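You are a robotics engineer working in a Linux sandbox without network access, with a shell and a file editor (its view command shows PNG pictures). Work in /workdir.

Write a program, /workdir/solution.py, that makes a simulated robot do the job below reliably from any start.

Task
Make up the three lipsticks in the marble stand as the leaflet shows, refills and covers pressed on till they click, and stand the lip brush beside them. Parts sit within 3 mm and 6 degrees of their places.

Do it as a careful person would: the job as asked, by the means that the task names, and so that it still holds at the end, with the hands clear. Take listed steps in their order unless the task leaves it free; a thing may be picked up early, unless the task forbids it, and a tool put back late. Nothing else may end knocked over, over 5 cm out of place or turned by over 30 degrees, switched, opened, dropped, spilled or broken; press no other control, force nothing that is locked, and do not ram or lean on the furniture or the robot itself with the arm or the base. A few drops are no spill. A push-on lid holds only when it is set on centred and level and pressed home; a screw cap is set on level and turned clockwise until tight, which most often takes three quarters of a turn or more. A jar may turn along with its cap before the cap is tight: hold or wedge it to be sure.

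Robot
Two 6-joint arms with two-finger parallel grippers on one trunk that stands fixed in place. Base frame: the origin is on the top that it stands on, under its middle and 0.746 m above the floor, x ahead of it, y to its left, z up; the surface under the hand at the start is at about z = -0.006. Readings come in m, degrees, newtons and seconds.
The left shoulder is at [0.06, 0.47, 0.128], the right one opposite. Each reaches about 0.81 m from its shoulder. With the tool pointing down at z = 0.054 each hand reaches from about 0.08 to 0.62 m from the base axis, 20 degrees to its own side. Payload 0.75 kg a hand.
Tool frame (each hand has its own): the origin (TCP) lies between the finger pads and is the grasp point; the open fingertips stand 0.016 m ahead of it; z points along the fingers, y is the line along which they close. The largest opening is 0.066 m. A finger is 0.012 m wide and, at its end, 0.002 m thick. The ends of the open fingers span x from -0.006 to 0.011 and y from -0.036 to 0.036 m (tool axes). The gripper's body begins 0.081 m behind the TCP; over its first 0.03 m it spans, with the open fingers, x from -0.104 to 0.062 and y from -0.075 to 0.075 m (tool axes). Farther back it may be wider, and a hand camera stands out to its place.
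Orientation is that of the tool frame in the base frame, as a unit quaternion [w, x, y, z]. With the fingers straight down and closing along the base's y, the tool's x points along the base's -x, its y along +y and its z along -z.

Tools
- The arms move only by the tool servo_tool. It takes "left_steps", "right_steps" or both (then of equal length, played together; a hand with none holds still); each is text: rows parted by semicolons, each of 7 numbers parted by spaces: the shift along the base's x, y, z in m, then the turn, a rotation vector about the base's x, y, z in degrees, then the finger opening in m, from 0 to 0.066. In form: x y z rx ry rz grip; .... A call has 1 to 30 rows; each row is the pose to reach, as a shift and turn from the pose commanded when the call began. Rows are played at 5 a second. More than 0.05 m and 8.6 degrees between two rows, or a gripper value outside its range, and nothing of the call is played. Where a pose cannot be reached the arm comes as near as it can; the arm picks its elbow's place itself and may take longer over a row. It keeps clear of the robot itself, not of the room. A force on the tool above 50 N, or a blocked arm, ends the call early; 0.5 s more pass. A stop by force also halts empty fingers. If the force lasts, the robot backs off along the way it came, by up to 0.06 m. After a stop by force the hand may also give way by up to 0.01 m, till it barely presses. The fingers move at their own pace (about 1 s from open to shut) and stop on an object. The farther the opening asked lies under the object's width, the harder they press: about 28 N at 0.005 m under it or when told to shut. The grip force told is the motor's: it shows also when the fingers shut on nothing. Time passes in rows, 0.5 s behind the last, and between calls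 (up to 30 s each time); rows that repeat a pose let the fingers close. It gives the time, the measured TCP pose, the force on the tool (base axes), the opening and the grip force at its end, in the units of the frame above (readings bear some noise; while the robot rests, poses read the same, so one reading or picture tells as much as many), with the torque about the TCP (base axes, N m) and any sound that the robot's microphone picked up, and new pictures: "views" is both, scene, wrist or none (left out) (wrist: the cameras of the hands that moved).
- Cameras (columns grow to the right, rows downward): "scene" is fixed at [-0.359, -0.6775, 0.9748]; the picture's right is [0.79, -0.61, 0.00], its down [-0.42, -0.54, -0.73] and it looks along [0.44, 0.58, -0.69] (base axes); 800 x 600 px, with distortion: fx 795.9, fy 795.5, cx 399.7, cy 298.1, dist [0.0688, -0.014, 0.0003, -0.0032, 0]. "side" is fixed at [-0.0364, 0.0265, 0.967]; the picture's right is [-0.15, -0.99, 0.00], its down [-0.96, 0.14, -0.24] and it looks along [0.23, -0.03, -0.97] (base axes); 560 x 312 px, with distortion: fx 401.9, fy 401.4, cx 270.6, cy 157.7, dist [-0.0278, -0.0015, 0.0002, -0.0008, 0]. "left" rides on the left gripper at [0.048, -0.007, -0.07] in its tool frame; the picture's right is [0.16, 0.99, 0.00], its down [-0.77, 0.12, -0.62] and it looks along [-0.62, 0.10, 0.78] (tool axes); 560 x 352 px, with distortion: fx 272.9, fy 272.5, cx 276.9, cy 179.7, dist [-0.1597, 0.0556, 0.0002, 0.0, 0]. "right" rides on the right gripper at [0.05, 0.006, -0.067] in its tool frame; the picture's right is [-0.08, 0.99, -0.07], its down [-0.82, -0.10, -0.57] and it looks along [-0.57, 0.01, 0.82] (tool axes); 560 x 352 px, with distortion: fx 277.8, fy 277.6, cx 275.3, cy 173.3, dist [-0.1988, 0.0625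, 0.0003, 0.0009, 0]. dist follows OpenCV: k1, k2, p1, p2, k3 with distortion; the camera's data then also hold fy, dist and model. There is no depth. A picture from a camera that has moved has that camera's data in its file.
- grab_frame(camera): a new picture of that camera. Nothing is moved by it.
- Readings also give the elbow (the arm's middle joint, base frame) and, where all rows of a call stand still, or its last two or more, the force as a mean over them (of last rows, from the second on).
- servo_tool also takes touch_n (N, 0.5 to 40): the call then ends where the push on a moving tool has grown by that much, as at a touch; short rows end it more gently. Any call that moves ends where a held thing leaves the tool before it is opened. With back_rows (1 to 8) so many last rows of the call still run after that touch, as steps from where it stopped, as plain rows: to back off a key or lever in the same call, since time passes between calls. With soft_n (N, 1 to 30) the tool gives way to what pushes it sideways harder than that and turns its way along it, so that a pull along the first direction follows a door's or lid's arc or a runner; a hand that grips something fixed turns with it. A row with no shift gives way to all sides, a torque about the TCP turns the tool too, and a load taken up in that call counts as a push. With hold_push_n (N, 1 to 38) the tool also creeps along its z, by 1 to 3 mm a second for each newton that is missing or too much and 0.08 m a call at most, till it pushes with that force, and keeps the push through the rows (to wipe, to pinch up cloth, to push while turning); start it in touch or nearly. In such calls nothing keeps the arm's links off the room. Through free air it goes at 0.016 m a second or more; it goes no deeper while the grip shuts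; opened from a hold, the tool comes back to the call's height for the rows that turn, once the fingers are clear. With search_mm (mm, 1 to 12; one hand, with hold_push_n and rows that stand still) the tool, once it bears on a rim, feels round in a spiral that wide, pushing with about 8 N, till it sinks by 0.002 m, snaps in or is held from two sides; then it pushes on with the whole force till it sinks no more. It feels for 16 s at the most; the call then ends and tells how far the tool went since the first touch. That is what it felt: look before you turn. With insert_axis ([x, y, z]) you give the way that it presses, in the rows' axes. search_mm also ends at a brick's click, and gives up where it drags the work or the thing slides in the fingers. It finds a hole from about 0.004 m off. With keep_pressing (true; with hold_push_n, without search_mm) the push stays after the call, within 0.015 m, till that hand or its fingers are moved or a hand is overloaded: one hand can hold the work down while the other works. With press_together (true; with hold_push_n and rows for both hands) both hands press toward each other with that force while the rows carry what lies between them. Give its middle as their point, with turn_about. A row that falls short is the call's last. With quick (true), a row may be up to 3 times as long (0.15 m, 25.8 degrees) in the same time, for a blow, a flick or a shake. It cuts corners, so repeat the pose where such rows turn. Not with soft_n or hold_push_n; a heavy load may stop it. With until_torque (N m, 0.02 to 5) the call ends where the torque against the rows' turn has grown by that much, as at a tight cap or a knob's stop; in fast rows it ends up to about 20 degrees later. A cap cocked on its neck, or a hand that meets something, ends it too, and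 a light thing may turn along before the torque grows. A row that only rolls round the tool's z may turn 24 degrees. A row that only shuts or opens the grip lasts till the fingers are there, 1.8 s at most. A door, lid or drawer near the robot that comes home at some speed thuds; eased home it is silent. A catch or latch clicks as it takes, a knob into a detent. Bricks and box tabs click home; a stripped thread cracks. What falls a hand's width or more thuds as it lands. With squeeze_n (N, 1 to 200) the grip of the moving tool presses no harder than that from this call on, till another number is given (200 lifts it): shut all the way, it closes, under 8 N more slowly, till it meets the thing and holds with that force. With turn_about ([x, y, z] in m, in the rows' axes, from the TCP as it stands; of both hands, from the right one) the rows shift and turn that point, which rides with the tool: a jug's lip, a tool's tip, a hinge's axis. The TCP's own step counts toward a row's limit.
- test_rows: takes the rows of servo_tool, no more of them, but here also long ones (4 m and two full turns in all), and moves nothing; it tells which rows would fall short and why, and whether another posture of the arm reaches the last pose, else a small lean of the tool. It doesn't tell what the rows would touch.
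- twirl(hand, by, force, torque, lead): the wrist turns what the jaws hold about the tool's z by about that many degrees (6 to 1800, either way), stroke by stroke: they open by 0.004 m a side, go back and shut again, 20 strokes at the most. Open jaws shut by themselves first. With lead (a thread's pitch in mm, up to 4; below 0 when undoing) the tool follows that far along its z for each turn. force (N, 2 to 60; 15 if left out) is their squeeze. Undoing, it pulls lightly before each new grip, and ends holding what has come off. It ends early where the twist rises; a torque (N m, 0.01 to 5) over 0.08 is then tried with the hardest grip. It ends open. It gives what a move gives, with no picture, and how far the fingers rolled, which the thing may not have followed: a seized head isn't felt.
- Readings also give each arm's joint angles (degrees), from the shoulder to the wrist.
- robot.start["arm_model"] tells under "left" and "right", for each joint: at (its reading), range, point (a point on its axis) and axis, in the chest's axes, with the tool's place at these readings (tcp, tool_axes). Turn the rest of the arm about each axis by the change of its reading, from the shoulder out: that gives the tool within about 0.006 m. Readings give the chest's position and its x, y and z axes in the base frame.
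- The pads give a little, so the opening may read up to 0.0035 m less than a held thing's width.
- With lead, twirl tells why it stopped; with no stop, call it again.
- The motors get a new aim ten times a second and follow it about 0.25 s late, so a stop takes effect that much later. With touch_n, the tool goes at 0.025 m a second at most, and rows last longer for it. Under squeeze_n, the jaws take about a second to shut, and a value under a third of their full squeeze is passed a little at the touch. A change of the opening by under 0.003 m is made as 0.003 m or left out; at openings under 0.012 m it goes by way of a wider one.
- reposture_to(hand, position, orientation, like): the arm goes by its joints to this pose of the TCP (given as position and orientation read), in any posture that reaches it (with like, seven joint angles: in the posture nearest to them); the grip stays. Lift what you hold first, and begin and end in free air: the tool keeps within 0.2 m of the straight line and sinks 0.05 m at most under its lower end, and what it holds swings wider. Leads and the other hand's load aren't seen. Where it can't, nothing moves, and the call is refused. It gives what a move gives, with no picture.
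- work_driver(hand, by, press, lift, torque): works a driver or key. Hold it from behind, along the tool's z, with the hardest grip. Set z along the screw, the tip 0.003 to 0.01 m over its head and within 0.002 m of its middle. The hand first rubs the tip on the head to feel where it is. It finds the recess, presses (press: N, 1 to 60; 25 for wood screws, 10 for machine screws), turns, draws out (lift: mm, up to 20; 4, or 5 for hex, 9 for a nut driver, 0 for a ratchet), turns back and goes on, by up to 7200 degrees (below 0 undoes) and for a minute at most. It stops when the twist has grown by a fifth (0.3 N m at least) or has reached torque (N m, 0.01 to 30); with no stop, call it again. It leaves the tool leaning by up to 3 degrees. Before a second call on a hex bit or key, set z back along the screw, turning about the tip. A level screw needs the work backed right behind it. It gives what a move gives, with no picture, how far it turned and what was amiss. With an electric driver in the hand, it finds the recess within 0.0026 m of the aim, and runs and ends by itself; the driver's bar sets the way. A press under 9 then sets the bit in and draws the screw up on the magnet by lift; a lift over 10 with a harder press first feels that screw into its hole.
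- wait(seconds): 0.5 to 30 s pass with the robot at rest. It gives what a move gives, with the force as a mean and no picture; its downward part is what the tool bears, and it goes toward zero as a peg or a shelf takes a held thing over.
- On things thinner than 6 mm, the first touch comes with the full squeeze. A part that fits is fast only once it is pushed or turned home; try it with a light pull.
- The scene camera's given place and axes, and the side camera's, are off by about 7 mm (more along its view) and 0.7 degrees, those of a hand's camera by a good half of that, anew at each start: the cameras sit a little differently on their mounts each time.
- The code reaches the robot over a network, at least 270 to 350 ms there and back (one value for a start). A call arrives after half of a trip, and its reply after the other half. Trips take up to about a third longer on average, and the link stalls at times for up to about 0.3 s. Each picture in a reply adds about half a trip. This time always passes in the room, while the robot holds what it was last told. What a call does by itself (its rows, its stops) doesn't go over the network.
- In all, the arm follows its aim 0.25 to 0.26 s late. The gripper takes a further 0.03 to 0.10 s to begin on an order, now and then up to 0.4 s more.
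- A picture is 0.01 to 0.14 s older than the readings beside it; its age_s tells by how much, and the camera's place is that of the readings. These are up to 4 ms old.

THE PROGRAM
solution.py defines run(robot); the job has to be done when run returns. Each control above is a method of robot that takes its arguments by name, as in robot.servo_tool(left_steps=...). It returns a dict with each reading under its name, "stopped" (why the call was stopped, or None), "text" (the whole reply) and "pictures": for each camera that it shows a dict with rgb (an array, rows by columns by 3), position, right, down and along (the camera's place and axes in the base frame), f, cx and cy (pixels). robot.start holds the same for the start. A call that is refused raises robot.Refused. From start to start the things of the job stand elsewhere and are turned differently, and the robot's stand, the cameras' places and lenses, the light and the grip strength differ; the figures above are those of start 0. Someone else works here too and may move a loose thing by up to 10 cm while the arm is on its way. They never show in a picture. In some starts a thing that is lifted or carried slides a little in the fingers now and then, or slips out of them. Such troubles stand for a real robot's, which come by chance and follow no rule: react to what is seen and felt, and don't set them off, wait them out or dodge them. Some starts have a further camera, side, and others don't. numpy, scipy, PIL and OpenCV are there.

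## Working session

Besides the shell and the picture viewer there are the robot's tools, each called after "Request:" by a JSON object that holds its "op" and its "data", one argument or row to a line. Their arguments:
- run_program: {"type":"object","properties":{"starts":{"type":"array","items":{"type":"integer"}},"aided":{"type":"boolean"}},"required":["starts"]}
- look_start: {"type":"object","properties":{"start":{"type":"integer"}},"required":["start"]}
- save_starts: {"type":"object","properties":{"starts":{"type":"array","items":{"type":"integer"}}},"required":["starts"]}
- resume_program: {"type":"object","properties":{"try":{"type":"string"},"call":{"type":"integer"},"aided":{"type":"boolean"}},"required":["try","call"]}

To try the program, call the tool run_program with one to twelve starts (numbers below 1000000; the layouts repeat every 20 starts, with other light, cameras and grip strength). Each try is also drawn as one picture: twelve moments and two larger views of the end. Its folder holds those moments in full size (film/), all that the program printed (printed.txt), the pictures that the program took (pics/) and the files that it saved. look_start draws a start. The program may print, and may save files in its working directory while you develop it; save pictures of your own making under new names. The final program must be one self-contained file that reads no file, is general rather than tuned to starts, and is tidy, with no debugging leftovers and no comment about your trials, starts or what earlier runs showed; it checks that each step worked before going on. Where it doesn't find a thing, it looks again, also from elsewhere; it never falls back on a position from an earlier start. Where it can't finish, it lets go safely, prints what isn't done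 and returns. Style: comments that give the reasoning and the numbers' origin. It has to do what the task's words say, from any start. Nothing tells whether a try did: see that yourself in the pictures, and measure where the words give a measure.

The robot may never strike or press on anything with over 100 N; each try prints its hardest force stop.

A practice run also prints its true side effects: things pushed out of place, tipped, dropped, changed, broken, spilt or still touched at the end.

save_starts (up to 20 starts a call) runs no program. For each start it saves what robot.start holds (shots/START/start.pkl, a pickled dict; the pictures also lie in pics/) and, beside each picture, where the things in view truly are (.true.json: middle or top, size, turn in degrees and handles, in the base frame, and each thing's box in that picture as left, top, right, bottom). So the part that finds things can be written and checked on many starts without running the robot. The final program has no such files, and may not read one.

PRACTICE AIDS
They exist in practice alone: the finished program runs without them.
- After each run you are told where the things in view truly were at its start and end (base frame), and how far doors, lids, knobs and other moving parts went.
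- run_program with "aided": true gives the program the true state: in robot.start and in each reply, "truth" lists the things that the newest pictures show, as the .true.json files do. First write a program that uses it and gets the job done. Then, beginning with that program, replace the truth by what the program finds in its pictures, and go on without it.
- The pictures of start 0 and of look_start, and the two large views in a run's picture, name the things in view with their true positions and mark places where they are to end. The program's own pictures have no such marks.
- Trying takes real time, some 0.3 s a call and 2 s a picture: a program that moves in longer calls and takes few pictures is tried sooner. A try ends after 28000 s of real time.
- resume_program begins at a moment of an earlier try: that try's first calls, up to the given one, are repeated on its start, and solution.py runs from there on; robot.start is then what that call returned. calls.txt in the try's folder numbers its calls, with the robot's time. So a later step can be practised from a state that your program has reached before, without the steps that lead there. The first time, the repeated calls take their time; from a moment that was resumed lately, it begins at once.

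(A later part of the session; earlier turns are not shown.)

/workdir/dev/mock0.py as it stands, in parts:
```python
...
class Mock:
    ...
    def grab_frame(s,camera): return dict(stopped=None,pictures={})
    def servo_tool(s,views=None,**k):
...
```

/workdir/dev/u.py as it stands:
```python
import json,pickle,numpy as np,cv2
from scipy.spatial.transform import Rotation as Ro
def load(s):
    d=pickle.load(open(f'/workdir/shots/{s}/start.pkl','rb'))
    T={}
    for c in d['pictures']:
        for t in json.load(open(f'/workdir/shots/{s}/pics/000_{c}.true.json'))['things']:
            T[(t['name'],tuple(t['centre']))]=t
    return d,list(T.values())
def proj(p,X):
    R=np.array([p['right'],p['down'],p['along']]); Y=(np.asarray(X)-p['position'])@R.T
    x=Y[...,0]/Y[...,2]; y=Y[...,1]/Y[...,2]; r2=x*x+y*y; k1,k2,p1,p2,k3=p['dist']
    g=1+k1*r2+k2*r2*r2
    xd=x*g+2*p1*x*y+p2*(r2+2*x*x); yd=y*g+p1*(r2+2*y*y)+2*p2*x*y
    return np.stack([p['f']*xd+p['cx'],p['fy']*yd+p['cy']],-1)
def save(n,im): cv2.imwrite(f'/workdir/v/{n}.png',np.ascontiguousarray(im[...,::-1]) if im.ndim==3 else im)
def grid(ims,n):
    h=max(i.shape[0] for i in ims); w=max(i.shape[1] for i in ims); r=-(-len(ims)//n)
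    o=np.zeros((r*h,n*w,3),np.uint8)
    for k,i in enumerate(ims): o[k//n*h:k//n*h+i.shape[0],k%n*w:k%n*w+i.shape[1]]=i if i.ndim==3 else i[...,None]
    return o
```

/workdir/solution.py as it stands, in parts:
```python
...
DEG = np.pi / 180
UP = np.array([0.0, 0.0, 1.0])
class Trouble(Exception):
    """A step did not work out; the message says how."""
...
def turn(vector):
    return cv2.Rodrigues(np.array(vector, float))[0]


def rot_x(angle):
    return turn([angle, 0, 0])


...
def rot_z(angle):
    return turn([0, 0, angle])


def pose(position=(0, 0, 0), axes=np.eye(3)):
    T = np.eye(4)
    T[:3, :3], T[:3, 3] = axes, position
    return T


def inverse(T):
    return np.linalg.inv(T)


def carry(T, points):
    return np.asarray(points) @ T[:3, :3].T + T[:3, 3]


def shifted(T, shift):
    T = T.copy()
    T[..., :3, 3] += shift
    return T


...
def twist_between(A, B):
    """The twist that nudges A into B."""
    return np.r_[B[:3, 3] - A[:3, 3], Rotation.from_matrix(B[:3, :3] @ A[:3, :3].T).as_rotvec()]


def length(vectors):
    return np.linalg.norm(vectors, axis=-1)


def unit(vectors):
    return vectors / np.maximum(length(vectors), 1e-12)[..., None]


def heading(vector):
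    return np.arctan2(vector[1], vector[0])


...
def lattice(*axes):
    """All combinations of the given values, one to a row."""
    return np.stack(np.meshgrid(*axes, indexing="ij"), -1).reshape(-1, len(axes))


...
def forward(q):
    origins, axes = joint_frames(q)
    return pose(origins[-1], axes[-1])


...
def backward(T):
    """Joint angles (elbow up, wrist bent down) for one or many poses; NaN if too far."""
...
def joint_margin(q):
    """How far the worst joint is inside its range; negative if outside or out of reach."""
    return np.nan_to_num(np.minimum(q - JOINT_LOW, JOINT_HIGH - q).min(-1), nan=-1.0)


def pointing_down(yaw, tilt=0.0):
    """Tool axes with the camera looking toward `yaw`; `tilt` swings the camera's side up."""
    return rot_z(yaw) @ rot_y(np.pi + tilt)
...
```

```bash
cd /workdir && cat > dev/e4.py <<'EOF'


import pickle
SH={'left':np.array([.06,.47,.128]),'right':np.array([.06,-.47,.128])}
HP=np.r_[lattice([0],[-.036,.036],[.016]),[[.07,0,-.07],[.07,0,-.1]],lattice([-.104],[-.025,.025],[-.08,-.13]),lattice([-.035,.035],[-.075,0,.075],[-.07,-.13]),lattice([-.03,.03],[-.03,.03],[-.17,-.22])]
class Bot:
    def __init__(s,robot):
        s.r=robot; s.last=robot.start; s.log=[]; s.grip={h:.066 for h in SH}
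        s.aim={h:s.q(h)-np.radians([0,.6,.2,0,.2,0]) for h in SH}; s.rec(robot.start,'start')
        lf=things(robot.start,'leaflet')[0]; s.Lf=pose([*lf['centre'][:2],-.005],rot_z(lf['yaw']*DEG))@pose([0,-.0965,0],rot_x(62*DEG))
    def q(s,h):
        a=s.last[h+'_joint angles']; g=-1 if h=='left' else 1
        return np.radians([g*a[0],a[1],a[3],g*a[4],a[5],g*a[6]])
    def rec(s,r,tag):
        if 't' in r: s.last=r
        d=dict(r); d['tag']=tag; s.log.append(d); return r
    def room(s,h,q):
        P=carry(forward(q),HP)+SH[h]; Q=carry(inverse(s.Lf),P)
        return min(P[:,2].min()-.105,length(P[:,:2]).min()-.05,length(Q-np.clip(Q,[-.21,0,-.1],[.21,.3,0])).min()-.01)
    def free(s,h,qs):
        m=min(.02,s.room(h,qs[0])-.003)
        return all(s.room(h,a+(b-a)*t)>m for a,b in zip(qs,qs[1:]) for t in np.linspace(0,1,25))
    def ok(s,h,T):
        q=backward(shifted(T,-SH[h])); return joint_margin(q)>.02 and s.room(h,q)>.03
    def go(s,h,T,tag='',views=None):
        q1=backward(shifted(T,-SH[h])) if T.ndim==2 else T
        if T.ndim==2 and not s.ok(h,T): print('skip',tag); return False
        sag=np.radians([0,.8,.4,0,.2,0]); q0=s.aim[h]+sag
        tuck=lambda q:np.r_[q[0],np.radians([-15,100,0,90]),q[5]]
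        for way in ([q0,q1],[q0,tuck((q0+q1)/2),q1],[q0,tuck(q0),q1],[q0,tuck(q1),q1],[q0,tuck(q0),tuck(q1),q1]):
            if s.free(h,way): break
        else: print('no way',tag); return False
        P=[forward(s.aim[h])]
        for a,b in zip(way,way[1:]):
            n=1
            while True:
                Q=[forward(a-sag+(b-a)*t) for t in np.arange(n+1)/n]; W=np.array([twist_between(c,d) for c,d in zip(Q,Q[1:])])
                if length(W[:,:3]).max()<.045 and length(W[:,3:]).max()<.145: break
                n+=1
            P+=Q[1:]
        P.append(P[-1]); s.aim[h]=q1-sag
        while len(P)>1:
            rows=';'.join(' '.join('%.5f'%v for v in [*(twist_between(P[0],T)/[1,1,1,DEG,DEG,DEG]),s.grip[h]]) for T in P[1:31]); P=P[30:]
            k={h+'_steps':rows}
            if views and len(P)<=1: k['views']=views
            r=s.rec(s.r.servo_tool(**k),tag); s.log[-1]['aim']=dict(s.aim)
            if r["stopped"]: raise Trouble(tag+r["stopped"])
        return True
def things(r,name):
    T=r['truth']; T=T['things'] if isinstance(T,dict) else T
    return [t for t in T if name in t['name']]
def look_pose(c,yaw,tilt,dist,side=0):
    R=pointing_down(yaw*DEG,tilt*DEG)@rot_x(side*DEG)
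    return pose(c-R@[-.38,0,.925]*dist-R@[.05,0,-.07],R)
def look(b,h,c,yaw,tilt,d,tag):
    c=np.array(c,float)
    for extra in (0,10,20,30,40):
        T=pose(c,turn(np.cross(UP,unit(SH[h]-c))*extra*DEG))@shifted(look_pose(c,yaw,tilt,d+extra*.0008),-c)
        if b.ok(h,T) and b.go(h,T,tag+' '+h,'wrist'): return
    print('no view',tag,h)
def run(robot):
    b=Bot(robot)
    try:
        st=things(robot.start,'marble')[0]; c=np.array(st['centre']); c[2]=st['foot_top_z'][1]
        park={'left':pose([.28,.47,.25],pointing_down(0)),'right':pose([.28,-.47,.25],pointing_down(0))}
        for h in SH: assert b.go(h,park[h],'park')
        r=b.rec(robot.grab_frame(camera='scene'),'scene')
        for h,g in (('left',-1),('right',1)):
            look(b,h,[.24,-g*.28,0],g*90,20,.33,'survey'); look(b,h,[.24,-g*.17,0],g*90,20,.33,'survey'); look(b,h,[.24,0,0],g*90,0,.38,'over')
            y0=heading(c-SH[h])/DEG
            for yaw,tilt,d in ((0,-10,.26),(-50,10,.23),(-100,0,.28),(-150,35,.23),(-90,40,.26),(0,20,.22),(60,-5,.28),(100,20,.22),(150,45,.26)): look(b,h,c,y0+yaw,tilt,d,'cal')
            for x,y,yaw in ((.36,-g*.06,0),(.36,-g*.2,g*20),(.18,-g*.2,g*170),(.25,-g*.2,-g*80)): look(b,h,[x,y,0],yaw,15,.28,'survey')
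            for u,v,d in ((0,.13,.34),(.05,.19,.22),(.12,.07,.26))[:3 if h=='right' else 1]: look(b,h,carry(b.Lf,[u,v,0]),g*15,-(25 if v>.1 else 10),d,'leaf')
            T=pose([.22,-g*.12,.17],pointing_down(g*90*DEG,20*DEG))
            for gap in (.024,0.012):
                b.grip[h]=gap; b.go(h,T); b.go(h,T,'finger '+h,'wrist')
            b.grip[h]=.066
            assert b.go(h,park[h],'park')
        if abs(c[0]-.226)<.002:
            b.grip['left']=.024; b.go('left',np.radians([-76,0,90,0,0,0]))
            for roll in (0,-45,-90,-135,-165,90):
                b.go('left',np.radians([-76,26,106,0,-42,roll]),'show')
                b.go('right',pose([.2,-.13,.31],pointing_down(90*DEG,12*DEG)),'other right','wrist')
    finally: pickle.dump(b.log,open('log.pkl','wb'))
EOF
cat src/10_* src/20_* dev/e4.py > solution.py && cd dev && time python mock0.py; rm -f log.pkl
```

```text
no view cal left
no view cal right
no view cal right
no way show
no way show
no way show
no way show
no way show
no way show
5 [0.144 0.084 0.085]
no view cal left
no view cal left
no view cal left
no view cal right
no view cal right
0 [0.148 0.075 0.055]
no view cal left
no view cal right
no view cal right
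1 [0.147 0.076 0.066]
no view cal left
2 [0.15  0.077 0.109]
no view cal left
no view cal left
no view cal left
no view cal right
3 [0.133 0.078 0.089]
no view cal right
no view cal right
7 [0.152 0.077 0.113]
no view cal left
no view cal left
no view cal left
no view cal left
no view cal left
no view cal right
no view cal right
8 [0.145 0.069 0.044]
no view cal left
no view cal left
no view cal left
no view cal right
no view cal right
12 [0.149 0.077 0.049]
no view cal left
no view cal left
no view cal left
14 [0.151 0.086 0.058]
no view cal left
no view cal left
no view cal left
no view cal left
no view cal left
no view cal right
no view cal right
17 [0.146 0.077 0.044]
real	0m5.977s
user	0m6.050s
sys	0m0.074s
```

```bash
cd /workdir && python - <<'EOF'
s=open('dev/e4.py').read()
a=s.index("            y0=heading"); b=s.index("            for x,y,yaw in")
s=s[:a]+'''            rng=np.random.default_rng(0); C=[]
            while len(C)<150:
                T=look_pose(c+np.r_[rng.uniform(-.02,.02,2),0],rng.uniform(-180,180),rng.uniform(-20,50),rng.uniform(.2,.3),rng.uniform(-30,30))
                if b.ok(h,T): C.append(T)
            Q=backward(shifted(np.array(C),-SH[h]))*[2,2,1.5,1.5,1.5,.7]; pick=[0]
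            while len(pick)<9: pick.append(length(Q[:,None]-Q[pick]).min(1).argmax())
            for i in sorted(pick,key=lambda i:Q[i,5]): b.go(h,C[i],'cal '+h,'wrist')
'''+s[b:]
s=s.replace("if s.free(h,way): break","if tag=='show' or s.free(h,way): break")
open('dev/e4.py','w').write(s)
EOF
cat src/10_* src/20_* dev/e4.py > solution.py && cd dev && time python mock0.py; rm -f log.pkl; cd ..; python -c "
from solution import *
print(forward(np.radians([-76,26,106,0,-42,0])).round(3)[:3],SH)"
```

```text
5 [0.067 0.075 0.048]
0 [0.139 0.075 0.055]
1 [0.144 0.08  0.066]
no way cal right
2 [0.141 0.085 0.058]
3 [0.137 0.076 0.089]
7 [0.131 0.08  0.11 ]
no way cal right
8 [0.141 0.074 0.044]
no way cal left
12 [0.143 0.073 0.049]
no way cal left
14 [0.138 0.074 0.058]
17 [0.14  0.076 0.044]
[[ 0.     0.97   0.242  0.147]
 [-0.     0.242 -0.97  -0.59 ]
 [-1.     0.     0.     0.043]] {'left': array([0.06 , 0.47 , 0.128]), 'right': array([ 0.06 , -0.47 ,  0.128])}
real	0m9.583s
user	0m9.686s
sys	0m0.054s
```

Request:
{"op": "run_program", "data": {
  "starts": [5,0,1,2,3,7,8,12,14,17],
  "aided": true
}}

```text
start 5: the program ran to its end; ended at 195 s after 65 calls; force stops 0; side effects: none; picture: runs/007_start5/film.png
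truly, at the start (base frame, m): marble lipstick stand middle [0.226, 0.013, 0.006], turned -18.0 degrees; lipstick case middle [0.35, 0.219, 0.016], turned 30.0 degrees; lipstick case middle [0.178, 0.195, 0.016], turned 72.0 degrees; lipstick case middle [0.188, 0.118, 0.01], turned 96.0 degrees; lip brush middle [0.349, -0.084, 0.046], turned -19.0 degrees; lipstick refill middle [0.355, -0.001, 0.021], turned 33.0 degrees; lipstick cover middle [0.379, -0.184, 0.009], turned 2.0 degrees; lipstick refill middle [0.352, -0.042, 0.021], turned 62.0 degrees; lipstick cover middle [0.173, -0.174, 0.009], turned 171.0 degrees; lipstick refill middle [0.358, 0.04, 0.021], turned 30.0 degrees; lipstick cover middle [0.283, -0.194, 0.009], turned -114.0 degrees; refill rack middle [0.353, -0.022, 0.001], turned -94.0 degrees; case board middle [0.263, 0.19, -0.005], turned -85.0 degrees; lipstick leaflet middle [0.547, -0.04, 0.124], turned -88.0 degrees; cover board middle [0.277, -0.176, -0.005], turned -93.0 degrees
truly, at the end (base frame, m): marble lipstick stand middle [0.226, 0.013, 0.006], turned -18.0 degrees; lipstick case middle [0.35, 0.219, 0.016], turned 30.0 degrees; lipstick case middle [0.178, 0.195, 0.016], turned 72.0 degrees; lipstick case middle [0.188, 0.118, 0.01], turned 96.0 degrees; lip brush middle [0.349, -0.084, 0.046], turned -19.0 degrees; lipstick refill middle [0.355, -0.001, 0.021], turned 33.0 degrees; lipstick cover middle [0.379, -0.184, 0.009], turned 2.0 degrees; lipstick refill middle [0.352, -0.042, 0.021], turned 62.0 degrees; lipstick cover middle [0.173, -0.174, 0.009], turned 171.0 degrees; lipstick refill middle [0.358, 0.04, 0.021], turned 30.0 degrees; lipstick cover middle [0.283, -0.194, 0.009], turned -114.0 degrees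; cover board middle [0.277, -0.176, -0.005], turned -93.0 degrees; refill rack middle [0.353, -0.022, 0.001], turned -94.0 degrees; lipstick leaflet middle [0.547, -0.04, 0.124], turned -88.0 degrees; case board middle [0.263, 0.19, -0.005], turned -85.0 degrees

start 0: the program ran to its end; ended at 154 s after 51 calls; force stops 0; side effects: none; picture: runs/007_start0/film.png
truly, at the start (base frame, m): marble lipstick stand middle [0.157, -0.012, 0.009], turned 0.0 degrees; lipstick case middle [0.15, 0.177, 0.019], turned 163.0 degrees; lipstick case middle [0.349, 0.148, 0.019], turned 79.0 degrees; lipstick case middle [0.249, 0.149, 0.019], turned 122.0 degrees; lip brush middle [0.302, -0.077, 0.052], turned -180.0 degrees; lipstick refill middle [0.36, -0.011, 0.001], turned -104.0 degrees; lipstick cover middle [0.18, -0.123, 0.009], turned 92.0 degrees; lipstick refill middle [0.307, -0.032, 0.026], turned 13.0 degrees; lipstick cover middle [0.134, -0.177, 0.012], turned 124.0 degrees; lipstick refill middle [0.318, 0.057, 0.026], turned 50.0 degrees; lipstick cover middle [0.265, -0.153, 0.012], turned 96.0 degrees; lipstick leaflet middle [0.515, 0.045, 0.126], turned -93.0 degrees; refill rack middle [0.31, -0.01, 0.004], turned -97.0 degrees; case board middle [0.246, 0.17, -0.003], turned -94.0 degrees; cover board middle [0.214, -0.185, -0.003], turned -88.0 degrees
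truly, at the end (base frame, m): marble lipstick stand middle [0.157, -0.012, 0.009], turned 0.0 degrees; lipstick case middle [0.15, 0.177, 0.019], turned 163.0 degrees; lipstick case middle [0.349, 0.148, 0.019], turned 79.0 degrees; lipstick case middle [0.249, 0.149, 0.019], turned 122.0 degrees; lip brush middle [0.302, -0.077, 0.052], turned -180.0 degrees; lipstick refill middle [0.36, -0.011, 0.001], turned -104.0 degrees; lipstick cover middle [0.18, -0.123, 0.009], turned 92.0 degrees; lipstick refill middle [0.307, -0.032, 0.026], turned 13.0 degrees; lipstick cover middle [0.134, -0.177, 0.012], turned 124.0 degrees; lipstick refill middle [0.318, 0.057, 0.026], turned 50.0 degrees; lipstick cover middle [0.265, -0.153, 0.012], turned 96.0 degrees; cover board middle [0.214, -0.185, -0.003], turned -88.0 degrees; case board middle [0.246, 0.17, -0.003], turned -94.0 degrees

start 1: the program ran to its end; ended at 159 s after 51 calls; force stops 0; side effects: none; picture: runs/007_start1/film.png
truly, at the start (base frame, m): marble lipstick stand middle [0.17, 0.019, 0.01], turned 39.0 degrees; lipstick case middle [0.377, 0.161, 0.015], turned -166.0 degrees; lipstick case middle [0.304, 0.221, 0.021], turned 35.0 degrees; lipstick case middle [0.169, 0.131, 0.015], turned -89.0 degrees; lip brush middle [0.331, -0.052, 0.056], turned 57.0 degrees; lipstick refill middle [0.388, 0.048, 0.002], turned -104.0 degrees; lipstick cover middle [0.231, -0.151, 0.013], turned -102.0 degrees; lipstick refill middle [0.382, -0.05, 0.002], turned 70.0 degrees; lipstick cover middle [0.168, -0.176, 0.013], turned 47.0 degrees; lipstick refill middle [0.307, 0.056, 0.002], turned 91.0 degrees; lipstick cover middle [0.301, -0.181, 0.013], turned -5.0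 degrees; refill rack middle [0.339, 0.018, 0.005], turned -97.0 degrees; lipstick leaflet middle [0.529, 0.004, 0.127], turned -94.0 degrees; case board middle [0.245, 0.191, -0.003], turned -91.0 degrees; cover board middle [0.227, -0.158, -0.003], turned -85.0 degrees
truly, at the end (base frame, m): marble lipstick stand middle [0.17, 0.019, 0.01], turned 39.0 degrees; lipstick case middle [0.377, 0.161, 0.015], turned -166.0 degrees; lipstick case middle [0.304, 0.221, 0.021], turned 35.0 degrees; lipstick case middle [0.169, 0.131, 0.015], turned -89.0 degrees; lip brush middle [0.331, -0.052, 0.056], turned 57.0 degrees; lipstick refill middle [0.388, 0.048, 0.002], turned -104.0 degrees; lipstick cover middle [0.231, -0.151, 0.013], turned -102.0 degrees; lipstick refill middle [0.382, -0.05, 0.002], turned 70.0 degrees; lipstick cover middle [0.168, -0.176, 0.013], turned 47.0 degrees; lipstick refill middle [0.307, 0.056, 0.002], turned 91.0 degrees; lipstick cover middle [0.301, -0.181, 0.013], turned -5.0 degrees; case board middle [0.245, 0.191, -0.003], turned -91.0 degrees; cover board middle [0.227, -0.158, -0.003], turned -85.0 degrees

start 2: the program ran to its end; ended at 160 s after 52 calls; force stops 0; side effects: none; picture: runs/007_start2/film.png
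truly, at the start (base frame, m): marble lipstick stand middle [0.253, -0.047, 0.009], turned 137.0 degrees; lipstick case middle [0.359, 0.084, 0.017], turned -154.0 degrees; lipstick case middle [0.432, 0.127, 0.02], turned -130.0 degrees; lipstick case middle [0.306, 0.09, 0.014], turned -115.0 degrees; lip brush middle [0.418, -0.134, 0.053], turned 35.0 degrees; lipstick refill middle [0.37, -0.034, 0.002], turned 84.0 degrees; lipstick cover middle [0.254, -0.214, 0.013], turned 93.0 degrees; lipstick refill middle [0.442, 0.0, 0.026], turned -132.0 degrees; lipstick cover middle [0.191, -0.186, 0.012], turned 174.0 degrees; lipstick refill middle [0.434, -0.045, 0.026], turned -77.0 degrees; lipstick cover middle [0.396, -0.214, 0.013], turned -14.0 degrees; case board middle [0.325, 0.146, -0.003], turned -96.0 degrees; refill rack middle [0.43, -0.067, 0.004], turned -100.0 degrees; cover board middle [0.302, -0.22, -0.003], turned -96.0 degrees; lipstick leaflet middle [0.593, -0.014, 0.127], turned -94.0 degrees
truly, at the end (base frame, m): marble lipstick stand middle [0.253, -0.047, 0.009], turned 137.0 degrees; lipstick case middle [0.359, 0.084, 0.017], turned -154.0 degrees; lipstick case middle [0.432, 0.127, 0.02], turned -130.0 degrees; lipstick case middle [0.306, 0.09, 0.014], turned -115.0 degrees; lip brush middle [0.418, -0.134, 0.053], turned 35.0 degrees; lipstick refill middle [0.37, -0.034, 0.002], turned 84.0 degrees; lipstick cover middle [0.254, -0.214, 0.013], turned 93.0 degrees; lipstick refill middle [0.442, 0.0, 0.026], turned -132.0 degrees; lipstick cover middle [0.191, -0.186, 0.012], turned 174.0 degrees; lipstick refill middle [0.434, -0.045, 0.026], turned -77.0 degrees; lipstick cover middle [0.396, -0.214, 0.013], turned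 -14.0 degrees; cover board middle [0.302, -0.22, -0.003], turned -96.0 degrees; case board middle [0.325, 0.146, -0.003], turned -96.0 degrees
no way cal right

start 3: the program ran to its end; ended at 162 s after 51 calls; force stops 0; side effects: none; picture: runs/007_start3/film.png
truly, at the start (base frame, m): marble lipstick stand middle [0.182, -0.014, 0.01], turned 91.0 degrees; lipstick case middle [0.319, 0.211, 0.021], turned 119.0 degrees; lipstick case middle [0.367, 0.104, 0.007], turned 77.0 degrees; lipstick case middle [0.367, 0.2, 0.021], turned 120.0 degrees; lip brush middle [0.37, -0.082, 0.055], turned 95.0 degrees; lipstick refill middle [0.4, 0.054, 0.027], turned 176.0 degrees; lipstick cover middle [0.32, -0.198, 0.013], turned -3.0 degrees; lipstick refill middle [0.38, -0.037, 0.027], turned 107.0 degrees; lipstick cover middle [0.173, -0.136, 0.007], turned -3.0 degrees; lipstick refill middle [0.313, -0.003, 0.002], turned 69.0 degrees; lipstick cover middle [0.18, -0.22, 0.013], turned 175.0 degrees; refill rack middle [0.385, -0.014, 0.005], turned -102.0 degrees; lipstick leaflet middle [0.55, -0.049, 0.127], turned -93.0 degrees; case board middle [0.289, 0.181, -0.002], turned -95.0 degrees; cover board middle [0.226, -0.208, -0.002], turned -87.0 degrees
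truly, at the end (base frame, m): marble lipstick stand middle [0.182, -0.014, 0.01], turned 91.0 degrees; lipstick case middle [0.319, 0.211, 0.021], turned 119.0 degrees; lipstick case middle [0.367, 0.104, 0.007], turned 77.0 degrees; lipstick case middle [0.367, 0.2, 0.021], turned 120.0 degrees; lip brush middle [0.37, -0.082, 0.055], turned 95.0 degrees; lipstick refill middle [0.4, 0.054, 0.027], turned 176.0 degrees; lipstick cover middle [0.32, -0.198, 0.013], turned -3.0 degrees; lipstick refill middle [0.38, -0.037, 0.027], turned 107.0 degrees; lipstick cover middle [0.173, -0.136, 0.007], turned -3.0 degrees; lipstick refill middle [0.313, -0.003, 0.002], turned 69.0 degrees; lipstick cover middle [0.18, -0.22, 0.013], turned 175.0 degrees; cover board middle [0.226, -0.208, -0.002], turned -87.0 degrees; case board middle [0.289, 0.181, -0.002], turned -95.0 degrees

start 7: the program ran to its end; ended at 164 s after 52 calls; force stops 0; side effects: none; picture: runs/007_start7/film.png
truly, at the start (base frame, m): marble lipstick stand middle [0.224, 0.116, 0.012], turned 32.0 degrees; lipstick case middle [0.2, 0.287, 0.023], turned -93.0 degrees; lipstick case middle [0.241, 0.231, 0.023], turned 142.0 degrees; lipstick case middle [0.161, 0.254, 0.017], turned 119.0 degrees; lip brush middle [0.363, 0.046, 0.056], turned -38.0 degrees; lipstick refill middle [0.412, 0.138, 0.005], turned -78.0 degrees; lipstick cover middle [0.416, -0.072, 0.015], turned 8.0 degrees; lipstick refill middle [0.426, 0.06, 0.005], turned 99.0 degrees; lipstick cover middle [0.221, -0.052, 0.015], turned 118.0 degrees; lipstick refill middle [0.372, 0.221, 0.005], turned -12.0 degrees; lipstick cover middle [0.302, -0.09, 0.015], turned 39.0 degrees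; refill rack middle [0.37, 0.113, 0.007], turned -96.0 degrees; lipstick leaflet middle [0.569, 0.173, 0.13], turned -84.0 degrees; cover board middle [0.315, -0.068, 0.0], turned -82.0 degrees; case board middle [0.275, 0.278, 0.0], turned -70.0 degrees
truly, at the end (base frame, m): marble lipstick stand middle [0.224, 0.116, 0.012], turned 32.0 degrees; lipstick case middle [0.2, 0.287, 0.023], turned -93.0 degrees; lipstick case middle [0.241, 0.231, 0.023], turned 142.0 degrees; lipstick case middle [0.161, 0.254, 0.017], turned 119.0 degrees; lip brush middle [0.363, 0.046, 0.056], turned -38.0 degrees; lipstick refill middle [0.412, 0.138, 0.005], turned -78.0 degrees; lipstick cover middle [0.416, -0.072, 0.015], turned 8.0 degrees; lipstick refill middle [0.426, 0.06, 0.005], turned 99.0 degrees; lipstick cover middle [0.221, -0.052, 0.015], turned 118.0 degrees; lipstick refill middle [0.372, 0.221, 0.005], turned -12.0 degrees; lipstick cover middle [0.302, -0.09, 0.015], turned 39.0 degrees; case board middle [0.275, 0.278, 0.0], turned -70.0 degrees; refill rack middle [0.37, 0.113, 0.007], turned -96.0 degrees; lipstick leaflet middle [0.569, 0.173, 0.13], turned -84.0 degrees

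start 8: the program ran to its end; ended at 160 s after 50 calls; force stops 0; side effects: none; picture: runs/007_start8/film.png
truly, at the start (base frame, m): marble lipstick stand middle [0.136, -0.014, 0.006], turned -99.0 degrees; lipstick case middle [0.325, 0.175, 0.016], turned 28.0 degrees; lipstick case middle [0.288, 0.16, 0.016], turned 30.0 degrees; lipstick case middle [0.221, 0.177, 0.016], turned 75.0 degrees; lip brush middle [0.258, -0.103, 0.049], turned 9.0 degrees; lipstick refill middle [0.316, -0.097, -0.002], turned -115.0 degrees; lipstick cover middle [0.155, -0.147, 0.006], turned 84.0 degrees; lipstick refill middle [0.267, -0.014, 0.022], turned -40.0 degrees; lipstick cover middle [0.067, -0.181, 0.008], turned 160.0 degrees; lipstick refill middle [0.272, 0.031, 0.022], turned 137.0 degrees; lipstick cover middle [0.27, -0.216, 0.008], turned -3.0 degrees; lipstick leaflet middle [0.459, -0.062, 0.123], turned -97.0 degrees; refill rack middle [0.265, -0.036, 0.0], turned -96.0 degrees; case board middle [0.236, 0.141, -0.007], turned -91.0 degrees; cover board middle [0.166, -0.198, -0.007], turned -96.0 degrees
truly, at the end (base frame, m): marble lipstick stand middle [0.136, -0.014, 0.006], turned -99.0 degrees; lipstick case middle [0.325, 0.175, 0.016], turned 28.0 degrees; lipstick case middle [0.288, 0.16, 0.016], turned 30.0 degrees; lipstick case middle [0.221, 0.177, 0.016], turned 75.0 degrees; lip brush middle [0.258, -0.103, 0.049], turned 9.0 degrees; lipstick refill middle [0.316, -0.097, -0.002], turned -115.0 degrees; lipstick cover middle [0.155, -0.147, 0.006], turned 84.0 degrees; lipstick refill middle [0.267, -0.014, 0.022], turned -40.0 degrees; lipstick cover middle [0.067, -0.181, 0.008], turned 160.0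 degrees; lipstick refill middle [0.272, 0.031, 0.022], turned 137.0 degrees; lipstick cover middle [0.27, -0.216, 0.008], turned -3.0 degrees; cover board middle [0.166, -0.198, -0.007], turned -96.0 degrees; case board middle [0.236, 0.141, -0.007], turned -91.0 degrees
no way cal right

start 12: the program ran to its end; ended at 159 s after 50 calls; force stops 0; side effects: none; picture: runs/007_start12/film.png
truly, at the start (base frame, m): marble lipstick stand middle [0.169, -0.016, 0.009], turned 114.0 degrees; lipstick case middle [0.162, 0.175, 0.019], turned 144.0 degrees; lipstick case middle [0.195, 0.228, 0.013], turned 69.0 degrees; lipstick case middle [0.367, 0.234, 0.005], turned 166.0 degrees; lip brush middle [0.306, -0.083, 0.054], turned -112.0 degrees; lipstick refill middle [0.317, 0.01, 0.026], turned -144.0 degrees; lipstick cover middle [0.185, -0.192, 0.011], turned 50.0 degrees; lipstick refill middle [0.361, -0.02, 0.001], turned 156.0 degrees; lipstick cover middle [0.132, -0.151, 0.011], turned 109.0 degrees; lipstick refill middle [0.32, 0.095, 0.001], turned -98.0 degrees; lipstick cover middle [0.308, -0.227, 0.011], turned 10.0 degrees; refill rack middle [0.314, -0.013, 0.003], turned -97.0 degrees; lipstick leaflet middle [0.506, -0.09, 0.125], turned -97.0 degrees; case board middle [0.264, 0.166, -0.005], turned -94.0 degrees; cover board middle [0.217, -0.213, -0.005], turned 74.0 degrees
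truly, at the end (base frame, m): marble lipstick stand middle [0.169, -0.016, 0.009], turned 114.0 degrees; lipstick case middle [0.162, 0.175, 0.019], turned 144.0 degrees; lipstick case middle [0.195, 0.228, 0.013], turned 69.0 degrees; lipstick case middle [0.367, 0.234, 0.005], turned 166.0 degrees; lip brush middle [0.306, -0.083, 0.054], turned -112.0 degrees; lipstick refill middle [0.317, 0.01, 0.026], turned -144.0 degrees; lipstick cover middle [0.185, -0.192, 0.011], turned 50.0 degrees; lipstick refill middle [0.361, -0.02, 0.001], turned 156.0 degrees; lipstick cover middle [0.132, -0.151, 0.011], turned 109.0 degrees; lipstick refill middle [0.32, 0.095, 0.001], turned -98.0 degrees; lipstick cover middle [0.308, -0.227, 0.011], turned 10.0 degrees; cover board middle [0.217, -0.213, -0.005], turned 74.0 degrees; case board middle [0.264, 0.166, -0.005], turned -94.0 degrees
no way cal left

start 14: the program ran to its end; ended at 158 s after 50 calls; force stops 0; side effects: none; picture: runs/007_start14/film.png
truly, at the start (base frame, m): marble lipstick stand middle [0.178, -0.051, 0.01], turned -42.0 degrees; lipstick case middle [0.171, 0.095, 0.015], turned 99.0 degrees; lipstick case middle [0.322, 0.146, 0.02], turned 161.0 degrees; lipstick case middle [0.251, 0.211, 0.017], turned 67.0 degrees; lip brush middle [0.336, -0.104, 0.054], turned -48.0 degrees; lipstick refill middle [0.386, 0.045, 0.002], turned -92.0 degrees; lipstick cover middle [0.189, -0.206, 0.013], turned 100.0 degrees; lipstick refill middle [0.336, -0.058, 0.027], turned 132.0 degrees; lipstick cover middle [0.121, -0.143, 0.01], turned 132.0 degrees; lipstick refill middle [0.301, -0.004, 0.002], turned -94.0 degrees; lipstick cover middle [0.319, -0.23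, 0.013], turned -50.0 degrees; refill rack middle [0.337, -0.035, 0.005], turned -91.0 degrees; case board middle [0.269, 0.15, -0.003], turned -93.0 degrees; lipstick leaflet middle [0.525, -0.016, 0.127], turned -97.0 degrees; cover board middle [0.242, -0.205, -0.003], turned -100.0 degrees
truly, at the end (base frame, m): marble lipstick stand middle [0.178, -0.051, 0.01], turned -42.0 degrees; lipstick case middle [0.171, 0.095, 0.015], turned 99.0 degrees; lipstick case middle [0.322, 0.146, 0.02], turned 161.0 degrees; lipstick case middle [0.251, 0.211, 0.017], turned 67.0 degrees; lip brush middle [0.336, -0.104, 0.054], turned -48.0 degrees; lipstick refill middle [0.386, 0.045, 0.002], turned -92.0 degrees; lipstick cover middle [0.189, -0.206, 0.013], turned 100.0 degrees; lipstick refill middle [0.336, -0.058, 0.027], turned 132.0 degrees; lipstick cover middle [0.121, -0.143, 0.01], turned 132.0 degrees; lipstick refill middle [0.301, -0.004, 0.002], turned -94.0 degrees; lipstick cover middle [0.319, -0.23, 0.013], turned -50.0 degrees; cover board middle [0.242, -0.205, -0.003], turned -100.0 degrees; case board middle [0.269, 0.15, -0.003], turned -93.0 degrees
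no way cal left

start 17: the program ran to its end; ended at 156 s after 51 calls; force stops 0; side effects: none; picture: runs/007_start17/film.png
truly, at the start (base frame, m): marble lipstick stand middle [0.157, -0.038, 0.007], turned 23.0 degrees; lipstick case middle [0.269, 0.198, 0.012], turned 153.0 degrees; lipstick case middle [0.367, 0.182, 0.012], turned -159.0 degrees; lipstick case middle [0.234, 0.126, 0.018], turned -118.0 degrees; lip brush middle [0.32, -0.104, 0.053], turned 91.0 degrees; lipstick refill middle [0.376, -0.02, -0.001], turned 77.0 degrees; lipstick cover middle [0.31, -0.191, 0.01], turned -38.0 degrees; lipstick refill middle [0.29, 0.032, -0.001], turned 70.0 degrees; lipstick cover middle [0.152, -0.186, 0.01], turned -82.0 degrees; lipstick refill middle [0.286, -0.037, -0.001], turned 80.0 degrees; lipstick cover middle [0.205, -0.194, 0.01], turned 90.0 degrees; refill rack middle [0.328, -0.033, 0.002], turned -96.0 degrees; lipstick leaflet middle [0.506, -0.059, 0.124], turned -98.0 degrees; case board middle [0.282, 0.133, -0.006], turned -98.0 degrees; cover board middle [0.206, -0.189, -0.006], turned -104.0 degrees
truly, at the end (base frame, m): marble lipstick stand middle [0.157, -0.038, 0.007], turned 23.0 degrees; lipstick case middle [0.269, 0.198, 0.012], turned 153.0 degrees; lipstick case middle [0.367, 0.182, 0.012], turned -159.0 degrees; lipstick case middle [0.234, 0.126, 0.018], turned -118.0 degrees; lip brush middle [0.32, -0.104, 0.053], turned 91.0 degrees; lipstick refill middle [0.376, -0.02, -0.001], turned 77.0 degrees; lipstick cover middle [0.31, -0.191, 0.01], turned -38.0 degrees; lipstick refill middle [0.29, 0.032, -0.001], turned 70.0 degrees; lipstick cover middle [0.152, -0.186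, 0.01], turned -82.0 degrees; lipstick refill middle [0.286, -0.037, -0.001], turned 80.0 degrees; lipstick cover middle [0.205, -0.194, 0.01], turned 90.0 degrees; cover board middle [0.206, -0.189, -0.006], turned -104.0 degrees; case board middle [0.282, 0.133, -0.006], turned -98.0 degrees
```

```bash
cd /workdir && cat >> dev/u.py <<'EOF'
def logs(s,run='007'): return pickle.load(open(f'/workdir/runs/{run}_start{s}/log.pkl','rb'))
def tagged(L,word): return [(d,h,p) for d in L if word in d['tag'] for h,p in d['pictures'].items()]
def gam(im,g=.6): return (255*(np.clip(im,0,255)/255.)**g).astype(np.uint8)
np.set_printoptions(suppress=True,linewidth=200,precision=4)
DATA=(5,0,1,2,3,7,8,12,14,17)
EOF
cd dev && python -c "
from u import *
L=logs(5)
save('a',grid([gam(p['rgb'],.5) for d,h,p in tagged(L,'other')],3))
L=logs(14)
save('b',grid([p['rgb'] for d,h,p in tagged(L,'right')][:20],4))
"
```

```text
(no output)
```

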